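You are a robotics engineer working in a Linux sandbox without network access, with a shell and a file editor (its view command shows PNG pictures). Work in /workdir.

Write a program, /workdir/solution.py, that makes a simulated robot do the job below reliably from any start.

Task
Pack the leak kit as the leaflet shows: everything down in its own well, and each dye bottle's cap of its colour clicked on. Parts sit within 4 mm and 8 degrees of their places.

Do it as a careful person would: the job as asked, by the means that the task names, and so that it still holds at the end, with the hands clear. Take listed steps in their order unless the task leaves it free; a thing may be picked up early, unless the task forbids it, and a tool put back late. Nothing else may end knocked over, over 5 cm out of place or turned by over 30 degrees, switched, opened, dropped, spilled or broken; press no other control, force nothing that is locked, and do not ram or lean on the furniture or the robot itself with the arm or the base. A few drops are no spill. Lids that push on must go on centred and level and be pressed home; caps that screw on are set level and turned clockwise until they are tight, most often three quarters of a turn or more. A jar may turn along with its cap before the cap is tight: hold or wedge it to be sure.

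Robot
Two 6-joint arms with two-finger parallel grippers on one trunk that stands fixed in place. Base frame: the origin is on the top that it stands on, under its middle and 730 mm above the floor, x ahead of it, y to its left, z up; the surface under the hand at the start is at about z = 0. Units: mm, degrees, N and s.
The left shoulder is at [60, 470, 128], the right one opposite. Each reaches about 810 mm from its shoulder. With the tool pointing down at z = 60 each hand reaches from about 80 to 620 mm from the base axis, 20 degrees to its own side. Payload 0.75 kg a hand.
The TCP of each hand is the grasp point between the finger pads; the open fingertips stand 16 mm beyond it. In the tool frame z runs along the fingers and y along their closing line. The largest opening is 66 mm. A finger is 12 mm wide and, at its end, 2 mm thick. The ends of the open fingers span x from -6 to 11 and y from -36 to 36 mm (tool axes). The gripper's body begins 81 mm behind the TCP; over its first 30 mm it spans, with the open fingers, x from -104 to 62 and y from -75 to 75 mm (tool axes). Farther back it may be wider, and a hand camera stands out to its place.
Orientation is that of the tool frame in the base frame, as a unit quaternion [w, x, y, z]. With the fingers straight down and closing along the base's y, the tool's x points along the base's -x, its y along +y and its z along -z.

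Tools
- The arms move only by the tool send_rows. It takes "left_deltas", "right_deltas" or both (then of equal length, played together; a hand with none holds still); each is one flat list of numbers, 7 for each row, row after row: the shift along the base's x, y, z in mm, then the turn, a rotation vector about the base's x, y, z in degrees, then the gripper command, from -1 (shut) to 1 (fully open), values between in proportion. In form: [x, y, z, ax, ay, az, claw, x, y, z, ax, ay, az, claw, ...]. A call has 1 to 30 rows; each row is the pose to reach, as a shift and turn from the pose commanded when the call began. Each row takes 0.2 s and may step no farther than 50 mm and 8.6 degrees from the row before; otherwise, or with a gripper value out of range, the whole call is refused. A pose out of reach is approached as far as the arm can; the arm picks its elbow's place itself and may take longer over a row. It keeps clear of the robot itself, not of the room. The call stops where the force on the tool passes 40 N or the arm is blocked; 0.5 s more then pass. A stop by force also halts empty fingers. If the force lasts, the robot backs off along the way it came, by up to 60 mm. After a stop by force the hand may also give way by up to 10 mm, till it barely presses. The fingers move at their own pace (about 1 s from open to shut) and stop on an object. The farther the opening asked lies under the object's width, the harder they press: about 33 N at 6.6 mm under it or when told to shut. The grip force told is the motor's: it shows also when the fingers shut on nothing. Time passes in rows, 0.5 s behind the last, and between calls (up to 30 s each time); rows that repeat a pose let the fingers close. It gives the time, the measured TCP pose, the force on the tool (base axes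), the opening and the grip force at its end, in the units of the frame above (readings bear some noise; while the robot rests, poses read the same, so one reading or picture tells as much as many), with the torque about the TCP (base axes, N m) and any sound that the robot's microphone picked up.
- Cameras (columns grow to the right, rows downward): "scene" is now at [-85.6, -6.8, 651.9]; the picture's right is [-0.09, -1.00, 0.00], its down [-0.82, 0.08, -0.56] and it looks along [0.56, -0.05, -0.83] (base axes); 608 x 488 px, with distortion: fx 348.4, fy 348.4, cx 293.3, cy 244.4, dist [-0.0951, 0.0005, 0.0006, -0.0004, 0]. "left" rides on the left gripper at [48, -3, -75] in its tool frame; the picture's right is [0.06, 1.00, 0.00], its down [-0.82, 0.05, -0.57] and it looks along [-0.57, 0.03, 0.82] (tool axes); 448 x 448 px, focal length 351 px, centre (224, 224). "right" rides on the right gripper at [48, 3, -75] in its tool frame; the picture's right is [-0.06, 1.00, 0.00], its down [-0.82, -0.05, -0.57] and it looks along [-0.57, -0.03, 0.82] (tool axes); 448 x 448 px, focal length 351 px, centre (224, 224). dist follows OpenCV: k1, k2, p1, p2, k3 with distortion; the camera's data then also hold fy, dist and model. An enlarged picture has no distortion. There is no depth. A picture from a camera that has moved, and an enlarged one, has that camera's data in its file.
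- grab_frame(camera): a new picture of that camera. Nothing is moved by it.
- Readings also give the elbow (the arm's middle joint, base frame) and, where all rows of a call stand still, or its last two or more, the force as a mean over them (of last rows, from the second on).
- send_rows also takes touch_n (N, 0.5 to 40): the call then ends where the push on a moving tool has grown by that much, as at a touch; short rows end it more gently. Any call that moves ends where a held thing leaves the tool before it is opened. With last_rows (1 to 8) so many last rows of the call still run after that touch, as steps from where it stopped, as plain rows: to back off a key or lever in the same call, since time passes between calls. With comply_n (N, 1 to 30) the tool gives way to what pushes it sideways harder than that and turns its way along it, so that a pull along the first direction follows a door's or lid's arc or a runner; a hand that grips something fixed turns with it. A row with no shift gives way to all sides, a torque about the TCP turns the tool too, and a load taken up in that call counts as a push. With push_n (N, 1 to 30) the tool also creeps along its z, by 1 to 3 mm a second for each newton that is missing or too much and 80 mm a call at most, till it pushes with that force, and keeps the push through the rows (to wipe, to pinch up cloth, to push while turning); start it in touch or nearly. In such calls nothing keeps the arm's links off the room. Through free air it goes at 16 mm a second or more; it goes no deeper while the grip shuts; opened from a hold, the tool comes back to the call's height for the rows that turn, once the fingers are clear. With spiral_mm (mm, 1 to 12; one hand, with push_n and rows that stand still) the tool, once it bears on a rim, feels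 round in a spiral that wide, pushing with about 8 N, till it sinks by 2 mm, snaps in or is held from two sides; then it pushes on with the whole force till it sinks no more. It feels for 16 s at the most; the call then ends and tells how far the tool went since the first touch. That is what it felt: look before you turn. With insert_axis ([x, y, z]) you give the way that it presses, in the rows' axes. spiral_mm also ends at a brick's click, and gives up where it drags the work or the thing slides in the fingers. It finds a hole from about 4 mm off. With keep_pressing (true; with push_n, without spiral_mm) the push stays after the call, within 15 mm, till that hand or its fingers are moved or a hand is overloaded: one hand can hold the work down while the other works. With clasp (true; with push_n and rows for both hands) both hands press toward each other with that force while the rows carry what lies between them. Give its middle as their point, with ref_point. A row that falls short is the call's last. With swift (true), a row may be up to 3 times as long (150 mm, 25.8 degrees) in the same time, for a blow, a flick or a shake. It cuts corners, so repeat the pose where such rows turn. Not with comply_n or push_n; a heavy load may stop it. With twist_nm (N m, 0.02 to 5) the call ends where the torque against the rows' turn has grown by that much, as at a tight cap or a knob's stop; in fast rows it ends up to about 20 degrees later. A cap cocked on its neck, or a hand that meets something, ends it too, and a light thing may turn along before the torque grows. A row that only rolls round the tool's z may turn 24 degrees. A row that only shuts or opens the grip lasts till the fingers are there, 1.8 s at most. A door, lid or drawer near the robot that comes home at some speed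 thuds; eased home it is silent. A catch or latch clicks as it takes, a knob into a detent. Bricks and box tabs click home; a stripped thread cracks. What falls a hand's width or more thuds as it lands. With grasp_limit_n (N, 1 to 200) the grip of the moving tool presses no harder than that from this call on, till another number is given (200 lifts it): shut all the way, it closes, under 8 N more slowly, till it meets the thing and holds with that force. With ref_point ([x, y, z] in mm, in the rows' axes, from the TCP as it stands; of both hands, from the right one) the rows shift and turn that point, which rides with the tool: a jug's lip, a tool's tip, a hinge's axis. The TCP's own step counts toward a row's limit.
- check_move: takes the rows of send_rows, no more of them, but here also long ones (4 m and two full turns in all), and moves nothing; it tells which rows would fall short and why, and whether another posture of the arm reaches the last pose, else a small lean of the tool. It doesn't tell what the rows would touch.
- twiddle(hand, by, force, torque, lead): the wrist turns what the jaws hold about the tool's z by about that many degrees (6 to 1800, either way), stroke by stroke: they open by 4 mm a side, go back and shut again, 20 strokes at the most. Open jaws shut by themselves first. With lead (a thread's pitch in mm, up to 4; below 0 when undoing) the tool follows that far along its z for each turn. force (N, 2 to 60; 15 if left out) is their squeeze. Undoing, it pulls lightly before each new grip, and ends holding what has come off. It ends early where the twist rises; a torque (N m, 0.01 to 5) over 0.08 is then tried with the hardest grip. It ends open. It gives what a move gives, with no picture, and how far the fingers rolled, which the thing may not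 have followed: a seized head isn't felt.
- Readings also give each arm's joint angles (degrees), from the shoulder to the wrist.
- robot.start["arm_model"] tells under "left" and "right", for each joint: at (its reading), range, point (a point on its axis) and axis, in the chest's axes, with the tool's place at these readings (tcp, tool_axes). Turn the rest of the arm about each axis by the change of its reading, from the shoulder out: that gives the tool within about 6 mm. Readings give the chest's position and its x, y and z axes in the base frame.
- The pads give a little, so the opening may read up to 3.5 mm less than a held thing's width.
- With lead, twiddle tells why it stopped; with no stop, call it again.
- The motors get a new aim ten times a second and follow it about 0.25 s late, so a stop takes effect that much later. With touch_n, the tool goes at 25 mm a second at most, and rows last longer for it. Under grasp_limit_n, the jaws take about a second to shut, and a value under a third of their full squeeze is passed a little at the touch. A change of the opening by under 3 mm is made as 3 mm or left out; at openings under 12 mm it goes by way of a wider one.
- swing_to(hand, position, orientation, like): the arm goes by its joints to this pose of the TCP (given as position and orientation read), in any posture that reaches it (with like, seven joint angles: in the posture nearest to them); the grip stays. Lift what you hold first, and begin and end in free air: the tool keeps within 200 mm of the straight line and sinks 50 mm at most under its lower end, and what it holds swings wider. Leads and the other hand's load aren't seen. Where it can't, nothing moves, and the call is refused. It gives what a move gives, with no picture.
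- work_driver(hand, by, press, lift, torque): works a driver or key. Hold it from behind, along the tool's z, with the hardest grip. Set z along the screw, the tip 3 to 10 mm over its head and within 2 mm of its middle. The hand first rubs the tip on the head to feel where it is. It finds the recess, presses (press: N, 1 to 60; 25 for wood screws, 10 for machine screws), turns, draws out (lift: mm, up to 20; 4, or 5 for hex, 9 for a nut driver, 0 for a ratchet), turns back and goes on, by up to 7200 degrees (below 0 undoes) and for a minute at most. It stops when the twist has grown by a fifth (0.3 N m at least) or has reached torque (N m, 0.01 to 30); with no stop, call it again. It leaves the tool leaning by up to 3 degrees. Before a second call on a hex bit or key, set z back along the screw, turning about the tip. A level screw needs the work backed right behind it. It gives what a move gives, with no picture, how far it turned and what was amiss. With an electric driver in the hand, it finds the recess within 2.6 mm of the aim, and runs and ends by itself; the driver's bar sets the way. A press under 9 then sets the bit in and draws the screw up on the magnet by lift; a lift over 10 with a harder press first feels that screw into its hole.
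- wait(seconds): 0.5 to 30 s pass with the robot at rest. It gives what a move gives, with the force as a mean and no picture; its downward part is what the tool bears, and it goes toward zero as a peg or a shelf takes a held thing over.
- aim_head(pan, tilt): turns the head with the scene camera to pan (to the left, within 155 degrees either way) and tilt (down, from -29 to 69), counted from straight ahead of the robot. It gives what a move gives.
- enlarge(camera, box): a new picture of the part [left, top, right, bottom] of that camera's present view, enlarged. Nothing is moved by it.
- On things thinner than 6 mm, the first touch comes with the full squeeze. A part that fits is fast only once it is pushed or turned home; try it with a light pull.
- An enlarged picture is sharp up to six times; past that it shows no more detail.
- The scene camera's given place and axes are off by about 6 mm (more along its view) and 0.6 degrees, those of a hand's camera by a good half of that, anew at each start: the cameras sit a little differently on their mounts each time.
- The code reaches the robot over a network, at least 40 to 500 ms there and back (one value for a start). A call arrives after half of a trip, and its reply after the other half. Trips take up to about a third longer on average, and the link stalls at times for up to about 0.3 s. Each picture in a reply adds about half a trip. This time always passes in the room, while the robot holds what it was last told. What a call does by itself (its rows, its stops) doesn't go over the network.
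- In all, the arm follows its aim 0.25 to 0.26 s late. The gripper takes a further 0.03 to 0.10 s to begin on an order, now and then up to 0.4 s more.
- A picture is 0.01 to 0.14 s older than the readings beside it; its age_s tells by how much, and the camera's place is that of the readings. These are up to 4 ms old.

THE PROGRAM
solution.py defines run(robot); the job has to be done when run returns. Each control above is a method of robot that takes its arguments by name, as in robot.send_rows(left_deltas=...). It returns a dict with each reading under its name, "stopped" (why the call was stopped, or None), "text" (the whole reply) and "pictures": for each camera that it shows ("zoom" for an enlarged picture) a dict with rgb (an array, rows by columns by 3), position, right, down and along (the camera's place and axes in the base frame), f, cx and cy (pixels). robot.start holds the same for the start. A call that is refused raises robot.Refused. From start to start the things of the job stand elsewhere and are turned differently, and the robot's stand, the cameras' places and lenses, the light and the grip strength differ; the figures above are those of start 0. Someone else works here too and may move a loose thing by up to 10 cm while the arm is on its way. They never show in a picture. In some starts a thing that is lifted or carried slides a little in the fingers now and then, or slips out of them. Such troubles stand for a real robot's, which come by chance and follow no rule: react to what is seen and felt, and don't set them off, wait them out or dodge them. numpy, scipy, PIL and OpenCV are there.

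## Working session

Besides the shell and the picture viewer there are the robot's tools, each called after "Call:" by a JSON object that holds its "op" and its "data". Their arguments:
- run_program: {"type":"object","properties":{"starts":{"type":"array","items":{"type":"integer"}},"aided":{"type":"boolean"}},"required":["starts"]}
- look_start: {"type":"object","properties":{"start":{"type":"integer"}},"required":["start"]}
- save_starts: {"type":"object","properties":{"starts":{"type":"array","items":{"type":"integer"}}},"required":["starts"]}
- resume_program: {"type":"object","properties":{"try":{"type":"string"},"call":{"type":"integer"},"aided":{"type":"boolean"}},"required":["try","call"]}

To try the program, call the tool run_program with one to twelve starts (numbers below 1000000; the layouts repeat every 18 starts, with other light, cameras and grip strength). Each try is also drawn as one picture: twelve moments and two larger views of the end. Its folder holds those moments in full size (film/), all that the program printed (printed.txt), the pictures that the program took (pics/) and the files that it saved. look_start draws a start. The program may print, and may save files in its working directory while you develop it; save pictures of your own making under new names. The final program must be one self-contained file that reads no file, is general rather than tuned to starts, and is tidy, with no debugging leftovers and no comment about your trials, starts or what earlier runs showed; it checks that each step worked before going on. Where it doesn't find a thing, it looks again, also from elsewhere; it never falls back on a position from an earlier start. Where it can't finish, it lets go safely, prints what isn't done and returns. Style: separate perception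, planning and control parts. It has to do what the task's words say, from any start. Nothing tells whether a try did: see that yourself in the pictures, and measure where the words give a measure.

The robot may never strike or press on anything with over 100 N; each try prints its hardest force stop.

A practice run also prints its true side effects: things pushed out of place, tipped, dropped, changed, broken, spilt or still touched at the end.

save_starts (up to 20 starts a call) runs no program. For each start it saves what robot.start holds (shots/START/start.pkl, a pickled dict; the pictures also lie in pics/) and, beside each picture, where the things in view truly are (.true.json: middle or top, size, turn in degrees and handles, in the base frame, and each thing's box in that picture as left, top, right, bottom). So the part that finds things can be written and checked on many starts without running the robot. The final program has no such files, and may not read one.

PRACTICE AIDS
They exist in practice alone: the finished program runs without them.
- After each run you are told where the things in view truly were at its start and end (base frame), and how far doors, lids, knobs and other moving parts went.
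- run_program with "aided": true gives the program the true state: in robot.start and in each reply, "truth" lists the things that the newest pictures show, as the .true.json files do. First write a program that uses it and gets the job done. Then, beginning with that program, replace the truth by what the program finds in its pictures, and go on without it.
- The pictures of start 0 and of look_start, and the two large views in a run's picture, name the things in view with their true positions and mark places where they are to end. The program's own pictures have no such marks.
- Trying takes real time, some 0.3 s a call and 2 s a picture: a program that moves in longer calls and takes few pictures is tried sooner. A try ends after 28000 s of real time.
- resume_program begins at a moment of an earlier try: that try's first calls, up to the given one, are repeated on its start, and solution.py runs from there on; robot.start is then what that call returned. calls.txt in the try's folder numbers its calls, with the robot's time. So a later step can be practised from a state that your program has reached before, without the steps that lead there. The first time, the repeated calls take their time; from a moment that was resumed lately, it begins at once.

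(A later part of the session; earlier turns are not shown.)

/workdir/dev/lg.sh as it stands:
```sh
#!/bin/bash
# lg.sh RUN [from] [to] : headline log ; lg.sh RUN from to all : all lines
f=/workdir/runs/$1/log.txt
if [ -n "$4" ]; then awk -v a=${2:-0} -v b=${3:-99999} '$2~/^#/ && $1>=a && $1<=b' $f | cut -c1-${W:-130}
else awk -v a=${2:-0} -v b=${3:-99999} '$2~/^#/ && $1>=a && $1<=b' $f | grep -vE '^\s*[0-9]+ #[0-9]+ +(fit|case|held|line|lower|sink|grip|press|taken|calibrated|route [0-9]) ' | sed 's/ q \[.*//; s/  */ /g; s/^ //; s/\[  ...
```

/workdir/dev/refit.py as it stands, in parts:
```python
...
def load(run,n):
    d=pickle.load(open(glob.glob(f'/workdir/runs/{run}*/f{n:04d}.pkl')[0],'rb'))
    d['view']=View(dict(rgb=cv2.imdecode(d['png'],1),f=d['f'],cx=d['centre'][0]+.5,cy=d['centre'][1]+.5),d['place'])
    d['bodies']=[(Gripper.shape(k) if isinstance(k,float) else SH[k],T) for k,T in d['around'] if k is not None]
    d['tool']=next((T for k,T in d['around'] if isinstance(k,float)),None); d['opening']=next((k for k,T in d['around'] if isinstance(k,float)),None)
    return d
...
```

```bash
cd /workdir; cat dev/hooks.py; cat src/f_plan.py
```

```text
# ---------------- dev hooks ----------------
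import sys,signal,pickle,time,os,traceback,functools
np.set_printoptions(precision=1,suppress=True,linewidth=250)
_L=None; _S=dict(t=0,n=0,calls=0,truth=None); _MOVES=[]
def _log(*a):
    print('%4.0f #%d'%(_S['t'],_S['calls']),*[('%.2f'%x if isinstance(x,float) else x) for x in a],file=_L,flush=True)
def _bark(*a): raise SystemExit('watchdog')
def _draw(fit,tag,k=0):
    _S['n']+=1; v=fit.views[k]; im=v.rgb[...,::-1].copy()
    if fit.expected and any(c.view is v for c in fit.contours):
        c=[c for c in fit.contours if c.view is v][0]
        for p,g in zip(c.project(fit.pose)[0],fit.good[0 if c is fit.contours[0] else len(fit.contours[0].points):]): cv2.circle(im,tuple(np.round(p*8).astype(int).tolist()),8,(0,255,0) if g else (255,0,255),-1,cv2.LINE_AA,3)
    cv2.putText(im,'%d %s %.2f'%(_S['n'],tag,fit.quality),(3,14),0,.5,(255,255,255),1,cv2.LINE_AA)
    W=_S['world']; names={id(p.shape):p.name for p in W.parts}; names.update({id(p.capped):p.name+'ped' for p in W.parts if p.capped}); names[id(W.case_shape)]='case'; names[id(W.leaflet_shape)]='leaflet'; names.update({id(f):k for k,f in enumerate(W.fixtures)})
    pickle.dump(dict(tag=tag,png=cv2.imencode('.png',v.rgb)[1],f=v.f,centre=v.centre,place=v.place,shape=names.get(id(fit.shape)) or fit.shape._name,squash=getattr(fit.shape,'_squash',None),pose=fit.pose,pivot=fit.pivot,args=fit._args,truth=_S['truth'],case=W.case,
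        around=[(names.get(id(s),getattr(s,'_opening',None)),T) for s,T in fit.around+v.screens()]),open('f%04d.pkl'%_S['n'],'wb'))
    cv2.imwrite('d%04d.jpg'%_S['n'],im,[1,80]); return 'd%d q%.2f/%d'%(_S['n'],fit.quality,fit.expected)
class _Robot:
    def __init__(s,r): s.r=r; s.start=r.start; s.Refused=r.Refused
    def __getattr__(s,k):
        def f(**a):
            out=getattr(s.r,k)(**a); _S['calls']+=1; _S['t']=out.get('time_s',_S['t'])
            if out.get('stopped'): _log('STOPPED',out['stopped'])
            for line in out['text'].split('\n'):
                if any(w in line.lower() for w in('sound','click','thud','heard')) and k!='enlarge': _log('SOUND',line[:200])
            if k=='grab_frame': _S['pic']=out['pictures'][a['camera']]
            if out.get('truth'): _S['truth']=out['truth']
            return out
        return f
def _wrap(cls,name,after=None,before=None):
    old=getattr(cls,name)
    @functools.wraps(old)
    def new(s,*a,**k):
        t=time.process_time(); pre=before(s,*a,**k) if before else None
        r=old(s,*a,**k); _S['dt']=time.process_time()-t
        if after: after(s,r,pre,*a,**k)
        return r
    setattr(cls,name,new)
def _true(part):
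    ts=[t for t in _S['truth'] or [] if t['name'].split()[-1]==part.name.split()[-1]]
    if not ts or part.pose is None: return ''
    t=min(ts,key=lambda t:np.linalg.norm(t['centre']-part.centre())); return 'TRUE %s tilt %s yaw %s'%(np.array(t['centre'])-apply(part.pose,[part.shape.middle])[0],t['tilt'],t['yaw'])
_wrap(World,'__init__',lambda s,*a:_S.update(world=s))
_wrap(Fit,'__init__',lambda s,r,_,views,shape,guess,around,spread,reach=4.,*a,**k:setattr(s,'_args',(guess,spread,reach)))
_gs=Gripper.shape.__func__
def _gshape(c,o): r=_gs(c,o); r._opening=float(o); return r
Gripper.shape=classmethod(_gshape)
_sq=Part.squashed
def _squashed(s,hold,share): r=_sq(s,hold,share); r._name=s.name; r._squash=(hold,share); return r
Part.squashed=_squashed
_old_best=best_fit
def best_fit(view,part,guess,around,spread,reach):
    f=_old_best(view,part,guess,around,spread,reach); _log('   fit',part.name,_draw(f,part.name),difference(f.pose@pose(part.middle),part.nearest(guess,f.pose)@pose(part.middle))); return f
_old_rw=right_way_round
def right_way_round(fit,refit):
    f=_old_rw(fit,refit)
    if f is not fit: _log('FLIP',_draw(fit,'before'))
    return f
_wrap(Hand,'see_case',lambda s,f,_,v,p,d:_log('   case',_draw(f,'case'),difference(f.pose@pose(f.pivot),s.world.case@pose(f.pivot))))
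_wrap(Hand,'see_held',lambda s,f,_,v,g,sp,r:_log('   held',_draw(f,'held'),difference(inverse(s.arm.tool())@f.pose@pose(f.pivot),s.hold@pose(f.pivot)),'w',s.arm.width(),'sq' if hasattr(f.shape,'_squash') else ''))
def _drift(s,*a):
    d=np.array(_S['pic']['position'])-(s.read_pose()@s.kin.mount)[:3,3]
    if np.abs(d).max()>2.5: _log('DRIFT',d)
_wrap(Arm,'look',_drift)
def _miss(s,g,p): return difference(g@pose(p),s.kin.tool(s.kin.heaved(s.joints(),-s.height(g,p),p))@pose(p))
_wrap(Arm,'line_up',lambda s,r,n,g,p,*a:_log('   line',n[1][[0,1,3,4,5]],'->',_miss(s,g,p)[[0,1,3,4,5]],'h%.0f'%s.height(g,p),_S['calls']-n[0]),lambda s,g,p,*a:(_S['calls'],_miss(s,g,p)))
_wrap(Arm,'lower',lambda s,r,n,g,p,*a:_log('   lower',difference(s.tool()@pose(p),g@pose(p)),_S['calls']-n),lambda s,*a:_S['calls'])
_wrap(Arm,'sink',lambda s,r,n,g,p,*a:_log('   sink',difference(s.tool()@pose(p),g@pose(p))))
_wrap(Arm,'stray',lambda s,r,_,g:_log('   stray',r[[0,1,3,4,5]],'h%.1f'%s.height(g,Gripper.TIP),'F',np.array(s.value('contact_force')).round().astype(int)))
def _blocked(s,r,_,*a):
    if not r:
        _log('BLOCKED',s.part.name,_true(s.part)); _S['blk']=_S.get('blk',0)+1
        if _S['blk']>globals().get('_BLK',14): raise SystemExit('too many blocks')
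_wrap(Hand,'insert',_blocked)
_wrap(Hand,'calibrate',lambda s,r,_,*a:_log('calibrated',s.arm.name,len(s.kin.sightings),s.kin.errors))
_wrap(Hand,'grasp',lambda s,r,_,p,*a:_log('  taken',r,_true(p)),lambda s,p,T,g:_log('TAKE',p.name,s.arm.name,p.centre(),'tilt %.0f'%angle_between(T[:3,2],-Z),'w',float(g.widths),'q',s.kin.solve(T)[0]))
_wrap(Hand,'set_down',None,lambda s,m:_log('SET',s.part.name,'final' if m.final else m.target[:3,3],'cost',float(m.cost),'tilt %.0f'%angle_between(m.tool[:3,2],-Z),'lift %.1f'%(m.tool@s.hold-m.target)[2,3],'q',s.kin.solve(m.tool)[0]))
_wrap(Arm,'play',lambda s,r,pre,aims,**k:_MOVES.append(dict(h=s.name,call=_S['calls'],q0=pre[0],a0=pre[1],q=s.joints(),a=s.aim,n=len(aims),way=s.way)),lambda s,*a,**k:(s.joints(),s.aim))
_wrap(Arm,'grip',lambda s,r,_,o,*a:_log('   grip',float(o),'->',s.width(),s.value('grip_force')))
_wrap(Space,'route',lambda s,r,_,*a,**k:_log('   route',None if r is None else float(r[1].min()),_S['dt']) if r is None or r[1].min()<5 or _S['dt']>1.5 else 0)
_wrap(Planner,'first_move',lambda s,r,_,p:_log('   plan',p.name,r is not None,_S['dt']) if _S['dt']>1.5 or r is None else 0)
_wrap(Planner,'makeshift_move',lambda s,r,_,p:_log('MAKESHIFT',p.name,r and (r[0],rotvec(r[2].skews),s.spaces[r[0]].gaps(s.spaces[r[0]].kin.solve(r[1])[0][None],r[2].openings,[p.shape])),_S['dt']))
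_wrap(Finder,'review',lambda s,r,_,*a:_log('GONE',[p.name for p in r]) if r else 0)
_wrap(Finder,'inventory',lambda s,r,_,*a:_log('FOUND',[(p.name,p.centre().round().tolist()) for p in r] if len(r)<8 else len(r),'missing',[p.name for p in s.world.missing()],_S['dt']))
_wrap(Packer,'judge',lambda s,r,_,h,p:_log("PACKED" if p.packed else 'LEFT',p.name,None if p.pose is None else s.world.offset(p),_true(p)))
_wrap(Fit,'__init__',lambda s,r,_,views,*a,**k:_log('   both',_draw(s,'near'),_draw(s,'far',1),difference(s.pose@pose(s.pivot),s._args[0]@pose(s.pivot))) if len(views)>1 else 0)
_wrap(Hand,'overlook',None,lambda s,p:_log('OVERLOOK',p.name))
_wrap(Hand,'see_capped',lambda s,r,_,c,v:_log('   capped',r))
_wrap(Hand,'press_on',None,lambda s:_log('PRESS ON',s.part.name))
_wrap(Finder,'audit',lambda s,r,pre,*a:_log('AUDIT',[p.name for p in pre if not p.packed]),lambda s,*a:[p for p in s.world.parts if p.packed])
_wrap(Finder,'follow_case',lambda s,r,c,*a:_log('CASE MOVED',difference(s.world.case,c)) if c is not s.world.case else 0,lambda s,*a:s.world.case)
def _init(s,*a):
    _log('SETBACK',*a); Exception.__init__(s,*a); _S['set']=_S.get('set',0)+1
    if _S['set']>globals().get('_MOST',8): raise SystemExit('too many setbacks')
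Setback.__init__=_init
_run=run
def run(robot):
    global _L
    _L=open('log.txt','w'); signal.signal(signal.SIGALRM,_bark); signal.alarm(_WATCH); t=time.time()
    try: (_main if '_main' in globals() else _run)(_Robot(robot))
    except BaseException: traceback.print_exc(file=_L); print(traceback.format_exc()[-300:] if not isinstance(sys.exc_info()[1],SystemExit) else sys.exc_info()[1])
    finally: pickle.dump(_MOVES,open('moves.pkl','wb')); _log('END real %.0f cpu %.0f'%(time.time()-t,time.process_time())); signal.alarm(0)


# ======================================================================================
# Planning: clearance, routes, and the choice of arm, grasp and stopover
# ======================================================================================

class Space:
    """The free space round one arm, and the tool's poses at which it has had setbacks."""

    ENOUGH = 22.
    FINGER_MARGINS = np.tile(1 + (Gripper.TIP[2] - Gripper.SECTIONS[:, 0]) / 14, 10)

    def __init__(self, world, kin):
        self.world, self.kin, self.shunned = world, kin, []

    def gaps(self, q, opening, left_out=(), held=None, enough=ENOUGH):
        """The least room (mm) round the arm in each posture; held is a part with its pose in the tool frame."""
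        T, elbow, wrist = self.kin.limbs(q)
        across, shares = unit(np.cross(Z, wrist - self.kin.shoulder))[:, None], np.linspace(0, 1, 9)[1:, None]
        upper = self.kin.shoulder + (elbow - self.kin.shoulder)[:, None] * shares[2:]
        fore = elbow[:, None] + (wrist - elbow)[:, None] * shares
        links = [link + side * across * half for side in (1, -1) for link, half in ((upper, 28), (fore, 30 - 22 * shares))]
        points = [apply(T, Gripper.fingers(opening)), apply(T, Gripper.BALLS[:, :3])] + links
        radii = [self.FINGER_MARGINS, Gripper.BALLS[:, 3], np.full(28, 36.)]
        if held:
            points, radii = points + [apply(T @ held[1], held[0].skin)], radii + [np.ones(len(held[0].skin))]
        points, radii = np.concatenate(points, 1).reshape(-1, 3), np.tile(np.concatenate(radii), len(q))
        low, high, room = points - radii[:, None], points + radii[:, None], np.full(len(points), enough)
        for shape, place in self.world.bodies(*left_out):
            corners = apply(place, shape.corners)
            near = np.flatnonzero(low[:, 2] < corners[:, 2].max() + enough)
            for k in (1, 0):
                near = near[(low[near, k] < corners[:, k].max() + enough) & (high[near, k] > corners[:, k].min() - enough)]
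            if len(near):
                away = shape.distance((points[near] - place[:3, 3]) @ place[:3, :3], radii[near] + enough)
                room[near] = np.minimum(room[near], away - radii[near])
        own = np.linalg.norm(apply(T, Gripper.BALLS[:, :3])[..., :2] - self.kin.shoulder[:2], axis=-1).min(1) - 85
        return np.minimum(room.reshape(len(q), -1).min(1), own)

    def exits(self, q):
        """Postures above and behind a posture."""
        T = self.kin.tool(q)
        ways = np.array([Z, unit(Z - T[:3, 2]), -T[:3, 2]])
        raised, ok = self.kin.solve(shifted(T, np.vstack([ways * 35, ways * 75])))
        return np.vstack([raised[ok], q - np.outer([3, 7, 15, 28], SHOULDER)])

    def route(self, start, goal, opening, left_out=(), held=None, roomy=35.):
        """Postures along a short path that keeps well clear of everything, with the room at each; or None."""
        random, exits = np.random.default_rng(0), [self.exits(start), self.exits(goal)]
        between = start + (goal - start) * random.uniform(-.1, 1.1, (30, 6)) + random.normal(size=(30, 6)) * (8, 6, 10, 10, 12, 0)
        between = np.clip(between - np.outer(random.uniform(5, 35, 30), SHOULDER), self.kin.LOW, self.kin.HIGH)
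        nodes = np.vstack([start, goal, *exits, between])
        owner = np.repeat([1, 0, 0, 1, 2], [1, 1, len(exits[0]), len(exits[1]), len(between)])

        def toll(room):
            return 1 + ((roomy - room) / 8) ** 2 + np.exp(np.minimum((5 - room) / 1.5, 12))

        rooms = self.gaps(nodes, opening, left_out, held, roomy)
        lengths = np.linalg.norm((nodes[:, None] - nodes) * (8, 8, 6, 3, 3, 2), axis=-1)
        costs = 25 + lengths + np.minimum(lengths, 40) * (toll(rooms)[:, None] + toll(rooms) - 2) / 4
        for end in (0, 1):
            costs[end, owner != end] = costs[owner != end, end] = 0
        legs, guessed = {}, np.ones(costs.shape, bool)
        for _ in range(300):
            before, path = dijkstra(costs, indices=0, return_predecessors=True)[1], [1]
            while path[0] != 0:
                path.insert(0, before[path[0]])
            unknown = [leg for leg in zip(path, path[1:]) if leg not in legs]
            if not unknown:
                postures, room = (np.concatenate(column) for column in zip(*(legs[leg] for leg in zip(path, path[1:]))))
                return (postures, room) if room.min() > min(3, rooms[:2].min() - 2) else None
            for a, b in unknown:
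                q = np.linspace(nodes[a], nodes[b], int(lengths[a, b] / 14) + 3)[1:]
                legs[a, b] = q, self.gaps(q, opening, left_out, held, roomy)
                costs[a, b], guessed[a, b] = 25 + lengths[a, b] * toll(legs[a, b][1]).mean(), False
            costs[guessed] *= 1.02
        return None

    def widest(self, postures, least, left_out):
        """The opening, of least or some more, that still leaves the fingers room in all these postures."""
        for opening in np.minimum(least + np.array([10, 7, 4]), Gripper.FULL_OPENING):
            if self.gaps(postures, opening, left_out).min() > min(3, self.gaps(postures, least, left_out).min() - .3):
                return opening
        return least

    def strain(self, T, leeway=0.):
        """The postures for these tool poses, and how awkward they are (inf where the arm can't take them)."""
        q, ok = self.kin.solve(T, leeway)
        spare = np.minimum(q - self.kin.LOW, self.kin.HIGH - q)
        cost = (np.maximum(1 - spare / (5, 5, 20, 10, 12, 10), 0) ** 2).sum(-1) * 3 + 2 * (spare.min(-1) < 0)
        for other in self.shunned:
            cost += 5 * (np.abs(T - other) < (.25, .25, .25, 12)).all((-1, -2))
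        return q, np.where(ok, cost, np.inf)


class Move:
    """A carry: the arm, its grasp (the tool in the part's frame), the part's pose at the end, and the tool's then."""

    def __init__(self, cost, arm=None, index=None, target=None, tool=None, final=False):
        self.cost, self.arm, self.index, self.target, self.tool, self.final = cost, arm, index, target, tool, final


class Planner:
    """Chooses how a part gets to its seat: in one carry, or with a stopover for a new grasp."""

    BACK, STOPOVER, LEAST_ROOM = 60., 7., -2.

    def __init__(self, world, spaces):
        self.world, self.spaces = world, spaces

    def reach(self, arm, tools, rise, back):
        """Postures at each tool pose, above it and behind it, and a cost that knows nothing of obstacles."""
        space, slant = self.spaces[arm], np.abs(tools[..., 2, 1])
        q, strain = space.strain(np.stack([tools, shifted(tools, rise * Z), tools @ pose(-back * Z)]), 1)
        tilt, sight = angle_between(tools[..., :3, 2], -Z), angle_between((tools @ space.kin.mount)[..., :3, 2], -Z)
        cost = strain.max(0) + (tilt / 40) ** 2 + 3 * slant ** 2 + 2 * (slant > .45) + (np.maximum(sight - 45, 0) / 25) ** 2
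        return q, np.where((np.ptp(q, axis=0).max(-1) < 45) & (tilt < 88) & (slant < .55), cost, np.inf)

    def rate(self, arm, part, tools, openings, rise, back, push=0., least=LEAST_ROOM):
        """The cost of these tool poses at a part, the fingers being that far open, and pressing down with a push."""
        space, cost, down = self.spaces[arm], np.full(tools.shape[:-2], np.inf), tools[..., 2, 2] < 0
        q, costs = self.reach(arm, tools[down], rise, back)
        if push:
            ok = np.isfinite(costs)
            costs[ok] += (np.linalg.norm(space.kin.give(q[0, ok], Gripper.TIP)[1][:, :2], axis=1) * push / 12) ** 2
        openings, room = np.broadcast_to(openings, cost.shape)[down], np.full(len(costs), Space.ENOUGH)
        for postures, spare in zip(q, (0, 0, 3)):
            ok = np.flatnonzero(np.isfinite(costs))
            for some in np.array_split(ok, len(ok) // 1500 + 1) if len(ok) else ():
                room[some] = np.minimum(room[some], space.gaps(postures[some], openings[some], [part.shape]) - spare)
            costs[room < least] = np.inf
        cost[down] = costs + 4 * np.exp(-np.maximum(room, least) / 2.5) + 2 * (room < 0)
        return cost

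    def picks(self, arm, part, T, grasps):
        """For each grasp the least cost of taking the part from the pose T, and the tool's pose then."""
        tools = T @ part.spins[:, None] @ grasps.poses
        cost = self.rate(arm, part, tools, grasps.openings, 10, self.BACK, part.push * (T is part.pose and self.world.lodged(part)))
        return cost.min(0), tools[cost.argmin(0), np.arange(len(grasps.poses))]

    def places(self, arm, part, T, grasps, final):
        """For each grasp the least cost of setting the part down at the pose T, and the tool's pose when it lets go."""
        costs, poses = np.full(len(grasps.poses), np.inf), np.zeros(grasps.poses.shape)
        for lift in np.unique(np.linspace(0, part.drop if final else 4, 13 if final and len(costs) == 1 else 4)):
            fall = .3 * lift + final * max(lift - part.depth + 2, 0)
            todo = np.flatnonzero(costs > fall + 1.5)
            tools = shifted(T, lift * Z) @ part.spins[:, None] @ grasps.poses[todo]
            cost = self.rate(arm, part, tools, grasps.releases[todo], final * part.depth - lift + 10, 35, final * part.push) + fall
            better = cost.min(0) < costs[todo]
            costs[todo[better]], poses[todo[better]] = cost.min(0)[better], tools[cost.argmin(0), np.arange(len(todo))][better]
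        return costs, poses

    def first_move(self, part):
        """The arm, the tool's pose and the grasp to take the part with, or None."""
        taken = {arm: self.picks(arm, part, part.pose, part.grasps) for arm in self.spaces}
        move = self.carry(part, part.grasps, {arm: taken[arm][0] + part.grasps.costs for arm in self.spaces})
        if np.isfinite(move.cost):
            return move.arm, taken[move.arm][1][move.index], part.grasps[move.index]
        return None

    def pressing_move(self, part):
        """The same for a part that is only to be pressed on."""
        taken = {arm: self.picks(arm, part, part.pose, part.grasps) for arm in self.spaces}
        arm = min(taken, key=lambda arm: (taken[arm][0] + part.grasps.costs).min())
        k = (taken[arm][0] + part.grasps.costs).argmin()
        return (arm, taken[arm][1][k], part.grasps[k]) if np.isfinite(taken[arm][0][k]) else None

    def makeshift_move(self, part):
        """The same with no thought of what comes next, to get a part out of an awkward place: a search among grasps
        that are skewed and off their usual spot."""
        random, limits, found = np.random.default_rng(0), np.array([180, 12, 6, 22, 26]), []
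        for arm in self.spaces:
            which, changes = random.integers(len(part.grasps.poses), size=60000), random.uniform(-limits, limits, (60000, 5))
            for scatter in (1, .6, .4, .2, 0):
                grasps, widths = part.varied_grasps(which, changes)
                tools = part.pose @ grasps.poses
                cost = self.rate(arm, part, tools, grasps.openings, 10, self.BACK, least=-15 if scatter else -3) + grasps.costs
                ok = np.flatnonzero(np.isfinite(cost))
                if len(ok):
                    cover = part.cover(grasps[ok], widths[ok]) * part.fits(grasps[ok]) * (grasps.widths[ok] < Gripper.FULL_OPENING - 5)
                    cost[ok] += np.where(cover > 2, 14 * np.exp(-cover / 1.8), np.inf)
                best = np.repeat(np.argsort(cost)[:40], 40)
                which, changes = which[best], np.clip(changes[best] + scatter * random.normal(size=(1600, 5)) * (8, 2, 1, 4, 4), -limits, limits)
            found.append((cost[best[0]], arm, tools[best[0]], grasps[best[0]]))
        cost, *move = min(found, key=lambda entry: entry[0])
        return move if np.isfinite(cost) else None

    def carry(self, part, grasps, costs, aside=False):
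        """The cheapest way on for a part that is held by one of these grasps, at these costs for each arm."""
        seat, best = self.world.seat(part), Move(np.inf)

        def consider(target, final, onward):
            nonlocal best
            for arm, cost in costs.items():
                ok = np.flatnonzero(cost + onward < best.cost)
                if len(ok):
                    more, tools = self.places(arm, part, target, grasps[ok], final)
                    k = (cost[ok] + more).argmin()
                    move = Move(cost[ok[k]] + more[k] + onward, arm, ok[k], target, tools[k], final)
                    best = move if move.cost < best.cost else best

        if not aside:
            consider(seat, True, 0)
        if best.cost > self.STOPOVER + 3 and any(np.isfinite(cost).any() for cost in costs.values()):
            lasts = {arm: self.places(arm, part, seat, part.grasps, True)[0] + part.grasps.costs for arm in self.spaces}
            for T, bound in self.stopovers(part, [(grasps, costs)] + [(part.grasps, lasts)] * (not aside)):
                if bound + self.STOPOVER < best.cost:
                    onward = [30.] * aside
                    for arm, cost in lasts.items():
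                        ok = np.flatnonzero(np.isfinite(cost))
                        onward += list(cost[ok] + self.picks(arm, part, T, part.grasps[ok])[0]) if len(ok) else []
                    consider(T, False, self.STOPOVER + min(onward, default=np.inf))
        return best

    def resting_poses(self, part, rest, arms):
        """Poses on the mat or on the foam where the part rests safely, with room round it, in reach of these arms."""
        world = self.world
        local = np.vstack([grid(np.arange(-100, 170, 22), np.arange(-396, 397, 22)).reshape(-1, 2),
                           grid(np.arange(-84, 85, 7), np.arange(-140, 141, 7)).reshape(-1, 2)])
        spots = apply(world.case, np.insert(local, 2, 0, 1))
        spots[:, 2] = world.level(spots[:, :2])
        body = apply(rest, part.skin)
        foot, body = (np.linalg.norm(points[:, :2], axis=1).max() for points in (body[body[:, 2] < body[:, 2].min() + 1.5], body))
        lying = abs(rest[2, 2]) < .99
        rim = local[:, None] + circle(foot + 5 if lying else foot - 1, 0, 4)[0][:, :2]
        hollow = np.any([well.holds(rim) for well in FOAM.wells], 0) | ((np.abs(rim) > FOAM.half - 2).any(-1) & (spots[:, 2:] > MAT_TOP))
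        hollow |= lying & np.any([well.holds(local) for well in FOAM.wells], 0)[:, None]
        room = np.where(hollow.mean(1) > (0 if lying else .2), -1, 25.)
        ring = spots[:, None] + np.vstack([circle(r, 3, 12)[0] for r in (body, body / 2)])
        for shape, T in world.bodies(part.shape, *world.fixtures[:2]):
            gaps = shape.distance(apply(inverse(T), ring.reshape(-1, 3)), 25).reshape(len(spots), -1).min(1)
            room = np.minimum(room, np.where((shape is world.case_shape) & (spots[:, 2] > MAT_TOP), 12, gaps))
        far = [np.min([np.linalg.norm(spots[:, :2] - self.spaces[arm].kin.shoulder[:2], axis=1) for arm in side], 0) for side in arms]
        cost = np.maximum(np.abs(np.array(far) - 440) - 60, 0).max(0) / 25 - room / 8 + 10 * hollow.mean(1)
        cost += np.linalg.norm(spots - world.seat(part)[:3, 3], axis=1) / 150 + np.where(room < 5, np.inf, 0)
        chosen = []
        while len(chosen) < 24 and np.isfinite(cost.min()):
            chosen.append(spots[cost.argmin()])
            cost[np.linalg.norm(spots - chosen[-1], axis=1) < 25] = np.inf
        return (pose(np.reshape(chosen, (-1, 3)))[:, None] @ spin(2, part.headings(rest, 30)) @ rest).reshape(-1, 4, 4)

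    def stopovers(self, part, legs):
        """Poses to rest the part in, the most promising first, each with a lower bound of the cost of the legs."""
        legs = [(grasps, {arm: cost for arm, cost in costs.items() if np.isfinite(cost).any()}) for grasps, costs in legs]
        if not all(costs for _, costs in legs):
            return []
        poses = np.vstack([self.resting_poses(part, part.rests[k], [costs for _, costs in legs]) for k in part.steady])
        bounds = np.zeros(len(poses))
        for grasps, costs in legs:
            alive, least = np.flatnonzero(np.isfinite(bounds)), np.full(len(poses), np.inf)
            for arm, cost in costs.items():
                few = np.argsort(cost)[:np.isfinite(cost).sum()]
                for k in few[::len(few) // 16 + 1]:
                    tools = poses[alive, None] @ part.spins @ grasps.poses[k]
                    level = (tools[..., 2, 2] < -.2) & (np.abs(tools[..., 2, 1]) < .45)
                    reach = np.full(level.shape, np.inf)
                    reach[level] = self.reach(arm, tools[level], 10, self.BACK)[1]
                    least[alive] = np.minimum(least[alive], reach.min(1) + cost[k])
            bounds += least
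        order = np.argsort(bounds)[:np.isfinite(bounds).sum()]
        return [(poses[k], bounds[k] + .5) for k in np.r_[order[:20], order[20::len(order) // 30 + 1]]]
```

```bash
cd /workdir; for s in 11 14 5 7; do echo == $s; grep -n "TAKE widest" runs/023_start$s/log.txt | head -3; done; awk '/TAKE widest/{c++} c==1' runs/023_start11/log.txt | sed 's/  */ /g; s/\[ /[/g' | cut -c1-140 | head -60
```

```text
== 11
35: 129 #70 TAKE widest bung left [491.4 250.7  36.3] tilt 50 w 17.00 q [ 45.1  43.2  71.3 -44.2  90.6 127.2]
64: 188 #114 TAKE widest bung right [ 379.5 -192.8   49.1] tilt 0 w 17.00 q [ 42.3  18.2  96.6   0.5  65.  -41.6]
88: 220 #140 TAKE widest bung right [ 381.6 -193.1   49.6] tilt 1 w 17.00 q [ 42.2  19.   95.3   0.2  66.5 -42. ]
== 14
34: 107 #65 TAKE widest bung left [637.8 208.2  36.8] tilt 50 w 17.00 q [ 10.4  54.2  49.6  54.3  69.5 -93.6]
68: 165 #111 TAKE widest bung right [ 378.  -179.6   49.1] tilt 10 w 17.00 q [ 44.1  22.8  90.   -4.7  76.  147.1]
== 5
36: 113 #65 TAKE widest bung left [521.1 382.3  36.6] tilt 10 w 17.00 q [ 14.7  32.5  76.4  -8.4  76.8 -51.3]
53: 150 #90 TAKE widest bung right [408.2  34.5  66.1] tilt 20 w 17.00 q [ 49.5  45.4  48.9  15.8  70.5 139.5]
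88: 218 #139 TAKE widest bung right [ 414.8 -136.2   49.6] tilt 10 w 17.00 q [ 44.   36.4  66.5  -3.6  85.7 146.5]
== 7
35: 121 #65 TAKE widest bung left [629.8 419.4  36.8] tilt 20 w 17.00 q [  0.7  42.4  60.7  14.5  67.  118.5]
62: 166 #95 TAKE widest bung right [405.4  65.4  65.6] tilt 20 w 17.00 q [55.5 50.1 40.3  4.1 69.  -6.6]
 129 #70 TAKE widest bung left [491.4 250.7 36.3] tilt 50 w 17.00 q [45.1 43.2 71.3 -44.2 90.6 127.2]
 134 #73 fit widest bung d32 q0.95/283 [-0.7 1.1 1. 0.3 0.1 -0.2]
 136 #75 fit widest bung d33 q0.89/306 [-0. -0.5 0.3 0.1 -0.1 1.4]
 142 #79 line [0.5 0.4 0.2 -0.2 0.1] -> [-0.3 0.8 0.8 0.2 0.3] h8 3
 144 #81 lower [0.1 -0.7 1. -0.9 -0.2 -0.2] 2
 146 #82 grip 0.00 -> 10.40 33.20
 146 #82 taken True TRUE [-4.7 4.7 -0.6] tilt 0 yaw -107.0
 147 #84 held d34 q0.89/274 [-0. 0.1 2.9 0.1 0.7 0.1] w 10.40 sq
 147 #84 SET widest bung final cost 8.83 tilt 50 lift 0.0 q [58.8 58.3 39.5 34.5 40.3 -48.4]
 157 #87 case d35 q0.77/100 [-0.8 -0.3 0.7 0.1 0. -0. ]
 157 #87 held d36 q0.87/252 [0. 0. 0.4 0.7 0.3 -0. ] w 10.40 sq
 165 #94 line [1. 0.1 -0.4 0.1 0.7] -> [0.2 0.1 -0.8 -0.2 0.4] h16 7
 165 #95 case d37 q0.82/79 [-0.2 0.3 0.3 0. 0. -0. ]
 165 #95 held d38 q0.84/274 [0. -0. -0.2 0.2 -0.1 0.1] w 10.40 sq
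 165 #95 line [0. 0.3 -0.7 -0.2 0.7] -> [0. 0.3 -0.7 -0.2 0.7] h16 0
 167 #96 lower [-1.3 1.3 0.3 1.2 0.6 -0.9] 1
 169 #97 sink [-1.4 0.1 3.1 1. 0.8 -0.6]
 169 #97 stray [0.9 0.5 -1. -0.8 0.6] h9.8 F [1 -2 3]
 170 #98 stray [2.1 0.9 -0. 2. 0.6] h8.6 F [6 -17 12]
 171 #99 stray [3.3 0.3 -0.4 1.9 1. ] h8.9 F [2 -14 13]
 172 #100 stray [4.2 -0.7 -1. 1.6 1.2] h9.1 F [1 -14 15]
 174 #101 stray [4.4 -1.3 -1.3 1.1 0.9] h9.3 F [0 -12 18]
 175 #102 stray [4.7 -0.7 -1. 0.6 0.6] h8.8 F [7 -25 26]
 176 #104 held d39 q0.68/204 [-0.6 -0.1 1.3 -0.7 -1.6 -0.3] w 10.60 sq
 178 #106 grip 35.00 -> 34.60 0.00
 181 #109 case d40 q0.85/139 [-0.5 0.8 -0.1 0.1 0.2 0. ]
 181 #109 fit widest bung d41 q0.88/172 [-1.3 -0.4 -0.2 0.1 -0.2 -9.1]
 188 #111 both d42 q0.92/365 d43 q0.92/365 [-0. 0.4 0.4 0.3 0.4 0.6]
 188 #111 LEFT widest bung [-1.3 0.1 0.2 0.4 0.3 -8.5] TRUE [-8.5 6.8 -0.1] tilt 0 yaw 81.0
```

```bash
cd /workdir; cat dev/mont.py | head -20; python3 - <<'E'
import cv2,numpy as np
ims=[cv2.imread('runs/023_start11/d%04d.jpg'%k) for k in (33,34,38,39,41,42)]
ims=[cv2.resize(i,(448,448)) for i in ims]
cv2.imwrite('tmp/m.png',np.vstack([np.hstack(ims[:3]),np.hstack(ims[3:])]))
E
```

```text
import sys,cv2,numpy as np
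def mont(ims,out,cols=3,h=None):
    ims=[cv2.imread(i) if isinstance(i,str) else i for i in ims]
    if h: ims=[cv2.resize(i,(int(i.shape[1]*h/i.shape[0]),h),interpolation=cv2.INTER_AREA if h<i.shape[0] else cv2.INTER_CUBIC) for i in ims]
    H=max(i.shape[0] for i in ims); W=max(i.shape[1] for i in ims)
    rows=(len(ims)+cols-1)//cols
    g=np.zeros((rows*H,cols*W,3),np.uint8)
    for k,i in enumerate(ims): g[k//cols*H:k//cols*H+i.shape[0],k%cols*W:k%cols*W+i.shape[1]]=i
    cv2.imwrite(out,g)
if __name__=='__main__':
    mont(sys.argv[4:],sys.argv[1],int(sys.argv[2]),int(sys.argv[3]))
```

View /workdir/tmp/m.png

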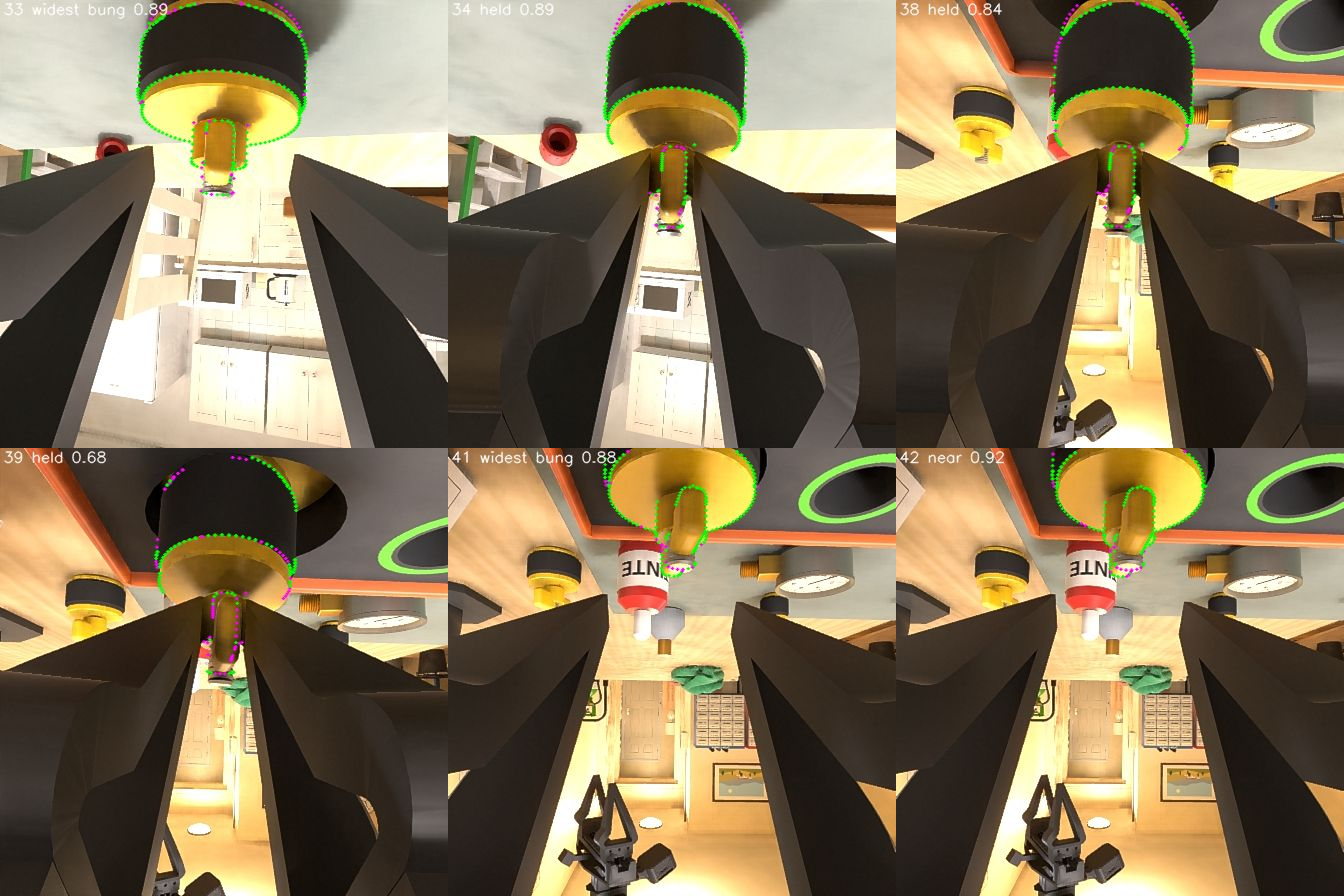

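```bash
cd /workdir; cat > dev/v.py <<'E'
import pickle,glob,numpy as np,sys
for s in (11,14,5,7,9,4,13,17):
    out={}
    for f in sorted(glob.glob(f'runs/023_start{s}/f0*.pkl'))[:130]:
        d=pickle.load(open(f,'rb'))
        if not isinstance(d['shape'],str) or 'bung' not in d['shape'] or d['tag'] in('far','near') : continue
        T=d['pose']; ts=[t for t in d['truth'] or [] if 'bung' in t['name']]
        if not ts: continue
        c=(T@[0,0,25,1])[:3]; t=min(ts,key=lambda t:np.linalg.norm(t['centre']-c))
        if np.linalg.norm(t['centre']-c)>20: continue
        y=np.degrees(np.arctan2(T[1,0],T[0,0]))
        out.setdefault(d['shape'],[]).append('%s%.0f'%('h' if d['tag']=='held' else 'f',(t['yaw']-y+90)%180-90))
    for k,v in out.items(): print(s,k[:9],' '.join(v[:22]))
E
timeout 300 python3 dev/v.py
```

```text
11 widest bu f-0 f0 f-1 h-1 h-1 h-1 h-6 f-0 f-0 f-0 h-1 f-1 f-1 f-1 h-0 f-0 f-0 f-1 h-1 f-0 f-1 f-0
11 wide bung f-1 f-0 f-1 h0 h-0 h1 h1 f0
11 narrow bu f-1 f-1 f-1 h-1 h0 h-0 f-0
11 narrowest f-1 f-0 f-0 h-0 h-1
14 widest bu f1 f-0 f-0 h-1 h-0 h1 h0 h-7 h-14 f-0 f0 f-0 h0 f-0
14 wide bung f0 f0 f0 h-0 f-1 f-1 f-0 f-1 f-1 f2 f4 f2 f2 f2 f-1 f-1 f-9 f-2 f-2 f-1 h-15 h-7
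14 narrow bu f1 f0 f0 h0 h1 h1 h1 h1 f-1 f-1
14 narrowest f-0 f0 f1 h1 h1 h1 h0 f-0
5 widest bu f0 f0 f-0 h-2 h-1 f0 f-0 f0 h-7 h-4 h-7 h-7 h-7 h-4 h-8 h-4 f1 f1 f1 h0 f-0 f0
5 wide bung f-0 f1 f0 h0 h1 h1 h1 f0
5 narrow bu f-1 f0 f-0 h0 h0 h-0 h0 f1
5 narrowest f1 f0 f-0 h0 h0 h0 f1
7 widest bu f-0 f1 f-1 h5 h5 h3 h5 h3 h3 h3 f-0 f-0 f-0 f-1 h-3 h-2 h-2 h-4 f-0
7 narrowest f-0 f-0 f-1 h-1 h-1 h-2 f-1
7 narrow bu f-1 f-1 f-1 h-1 h-0 h-0 h-1 h1 f-0
7 wide bung f3 f1 f-0 f-1 h-2 h-1 h-1 h-1 h-1 f-1
9 widest bu f-1 f5 f1 h2 h2 h5 h5 h9 h11 f-1 f-0 f-0 h-0 f-0 f0 f-0 h0 f0 f0 f0 h0 f0
9 wide bung f-0 f-0 f-0 h-0 h-0 h-0 h1 f1 f1 f1 h0 f-0
9 narrow bu f1 f1 f1 h1 h1 h1 h1 f1
9 narrowest f0 f1
4 widest bu f-1 f-0 f-0 h0 h-0 h0 f-0 f-1 f-0 h0 h-1 h-1 h-0 h-2 h-1 f-0 f-0 f-1 h-0 f-0
4 wide bung f-0 f0 f0 h0 h-0 h-0 h0 f-0
4 narrow bu f0 f-0 f0 h0 h0 h0 h1 f-0
4 narrowest f-1 f-1 f-1 h-8 h-3 h-2 h-0 h-2 h-0 h-3 h-4 f-19 f-3
13 widest bu f-1 f0 f-0 h-0 h0 f1 f0 f-0 h-7 h-7 h-9 h-10 h-11 f-0 f0 f0 h-0 f0 f0 f-0 h0 f-0
13 wide bung f0 f-1 f-1 h-1 h-1 h-1 h-0 f-0
13 narrow bu f-1 f-0 f-1 h-1 h-0 h0 h1 f-1 f0
13 narrowest f-0 f0
17 widest bu f0 f0 f-1 h0 h0 h-0 h-5 f-1
17 wide bung f-0 f0 f-0 h1 h2 h1 h1 h1 f0
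17 narrow bu f-0 f-1 f-1 h-1 h-0 h-0 h-0 f-0
17 narrowest f0 f-0 f0 h-0 h-0 f0 f-0 f-0 h-0 h-0 h-0 f-0
```

```bash
cd /workdir; dev/lg.sh 023_start11 189 220 all | sed 's/  */ /g; s/\[ /[/g'; grep -A7 -h "TAKE .* bung" runs/023_start{5,7,17}/log.txt | grep -E "TAKE|grip" | sed 's/  */ /g; s/\[.*\] tilt/tilt/; s/ q \[.*//' | cut -d' ' -f4- | paste - - | head -20
```

```text
 194 #117 case d44 q0.91/470 [-0.4 0.9 0. 0. -0. -0.1]
 194 #117 fit widest bung d45 q0.83/299 [-0.1 0.1 0.2 -0.3 -0.4 -0.6]
 197 #119 case d46 q0.91/355 [-0.2 0.3 -0. 0.1 -0. -0. ]
 197 #119 fit widest bung d47 q0.81/262 [0.1 -0. 0. -0.2 0.3 -0.1]
 198 #120 line [-0.5 -0.3 0.2 0.1 0. ] -> [-0.5 -0.3 0.2 0.1 0. ] h9 0
 200 #121 lower [-0.7 1. -1. 0.2 -0. -0.1] 1
 201 #122 grip 0.00 -> 10.40 33.00
 201 #122 taken True TRUE [-7.4 5.7 -0.3] tilt 0 yaw 79.0
 201 #122 PRESS ON widest bung
 201 #123 case d48 q0.89/194 [0. -0.4 -0.2 0. -0. -0. ]
 201 #123 held d49 q0.84/201 [0.5 -0.1 0.9 0.2 -0.7 0.7] w 10.40 sq
 203 #124 sink [-1.6 0.4 -0.3 0.5 -0.4 -4.2]
 203 #124 stray [1.8 -0.1 -0.5 0.4 4.2] h-0.3 F [1 2 -2]
 204 #125 stray [1.4 -0.2 -0.1 -0.2 -1.6] h-0.3 F [-3 -1 4]
 205 #126 stray [1.4 -0.2 0.2 -0.2 -1.7] h-0.2 F [-5 -3 5]
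 206 #127 stray [1.4 -0.3 0.2 -0.3 -1.7] h-0.3 F [-7 -4 7]
 208 #128 stray [1.4 -0.4 0.2 -0.3 -1.5] h-0.3 F [-9 -5 8]
 209 #129 stray [1.4 -0.8 0.2 -0.3 -0.6] h-0.2 F [-5 -2 9]
 212 #132 grip 35.00 -> 34.50 0.10
 215 #135 case d50 q0.85/310 [0.7 -0.6 0. -0.1 -0. 0.1]
 215 #135 fit widest bung d51 q0.79/270 [0.9 -0.2 0.5 -0.4 0.4 -7.9]
 220 #137 both d52 q0.86/460 d53 q0.86/460 [-0.1 -0.1 0.2 -0.1 0.3 -0.2]
 220 #137 LEFT widest bung [0.8 -0.2 0.7 -0.5 0.7 -8.1] TRUE [-7.6 6.1 -0.6] tilt 1 yaw 82.0
 220 #140 TAKE widest bung right [381.6 -193.1 49.6] tilt 1 w 17.00 q [42.2 19. 95.3 0.2 66.5 -42. ]
TAKE widest bung left tilt 10 w 17.00	grip 0.00 -> 10.80 26.70
TAKE widest bung right tilt 20 w 17.00	grip 0.00 -> 11.00 26.70
TAKE widest bung right tilt 10 w 17.00	grip 0.00 -> 10.60 26.70
TAKE widest bung right tilt 10 w 17.00	grip 0.00 -> 10.60 26.40
TAKE wide bung right tilt 0 w 17.00	grip 0.00 -> 10.30 26.90
TAKE narrow bung left tilt 10 w 17.00	grip 0.00 -> 10.30 27.00
TAKE narrowest bung right tilt 20 w 17.00	grip 0.00 -> 10.30 27.40
TAKE widest bung left tilt 20 w 17.00	grip 0.00 -> 10.60 25.80
TAKE widest bung right tilt 20 w 17.00	grip 0.00 -> 10.60 26.00
TAKE wide bung right tilt 7 w 17.00	grip 0.00 -> 10.30 25.80
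TAKE narrow bung left tilt 10 w 17.00	grip 0.00 -> 10.30 26.30
TAKE narrowest bung right tilt 30 w 17.00	grip 0.00 -> 10.10 25.40
TAKE widest bung left tilt 40 w 17.00	grip 0.00 -> 10.70 29.90
TAKE wide bung right tilt 20 w 17.00	grip 0.00 -> 10.30 29.30
TAKE narrow bung left tilt 0 w 17.00	grip 0.00 -> 10.20 29.60
TAKE narrowest bung right tilt 40 w 17.00	grip 0.00 -> 10.30 29.70
TAKE narrowest bung left tilt 0 w 17.00	grip 0.00 -> 10.30 30.40
```

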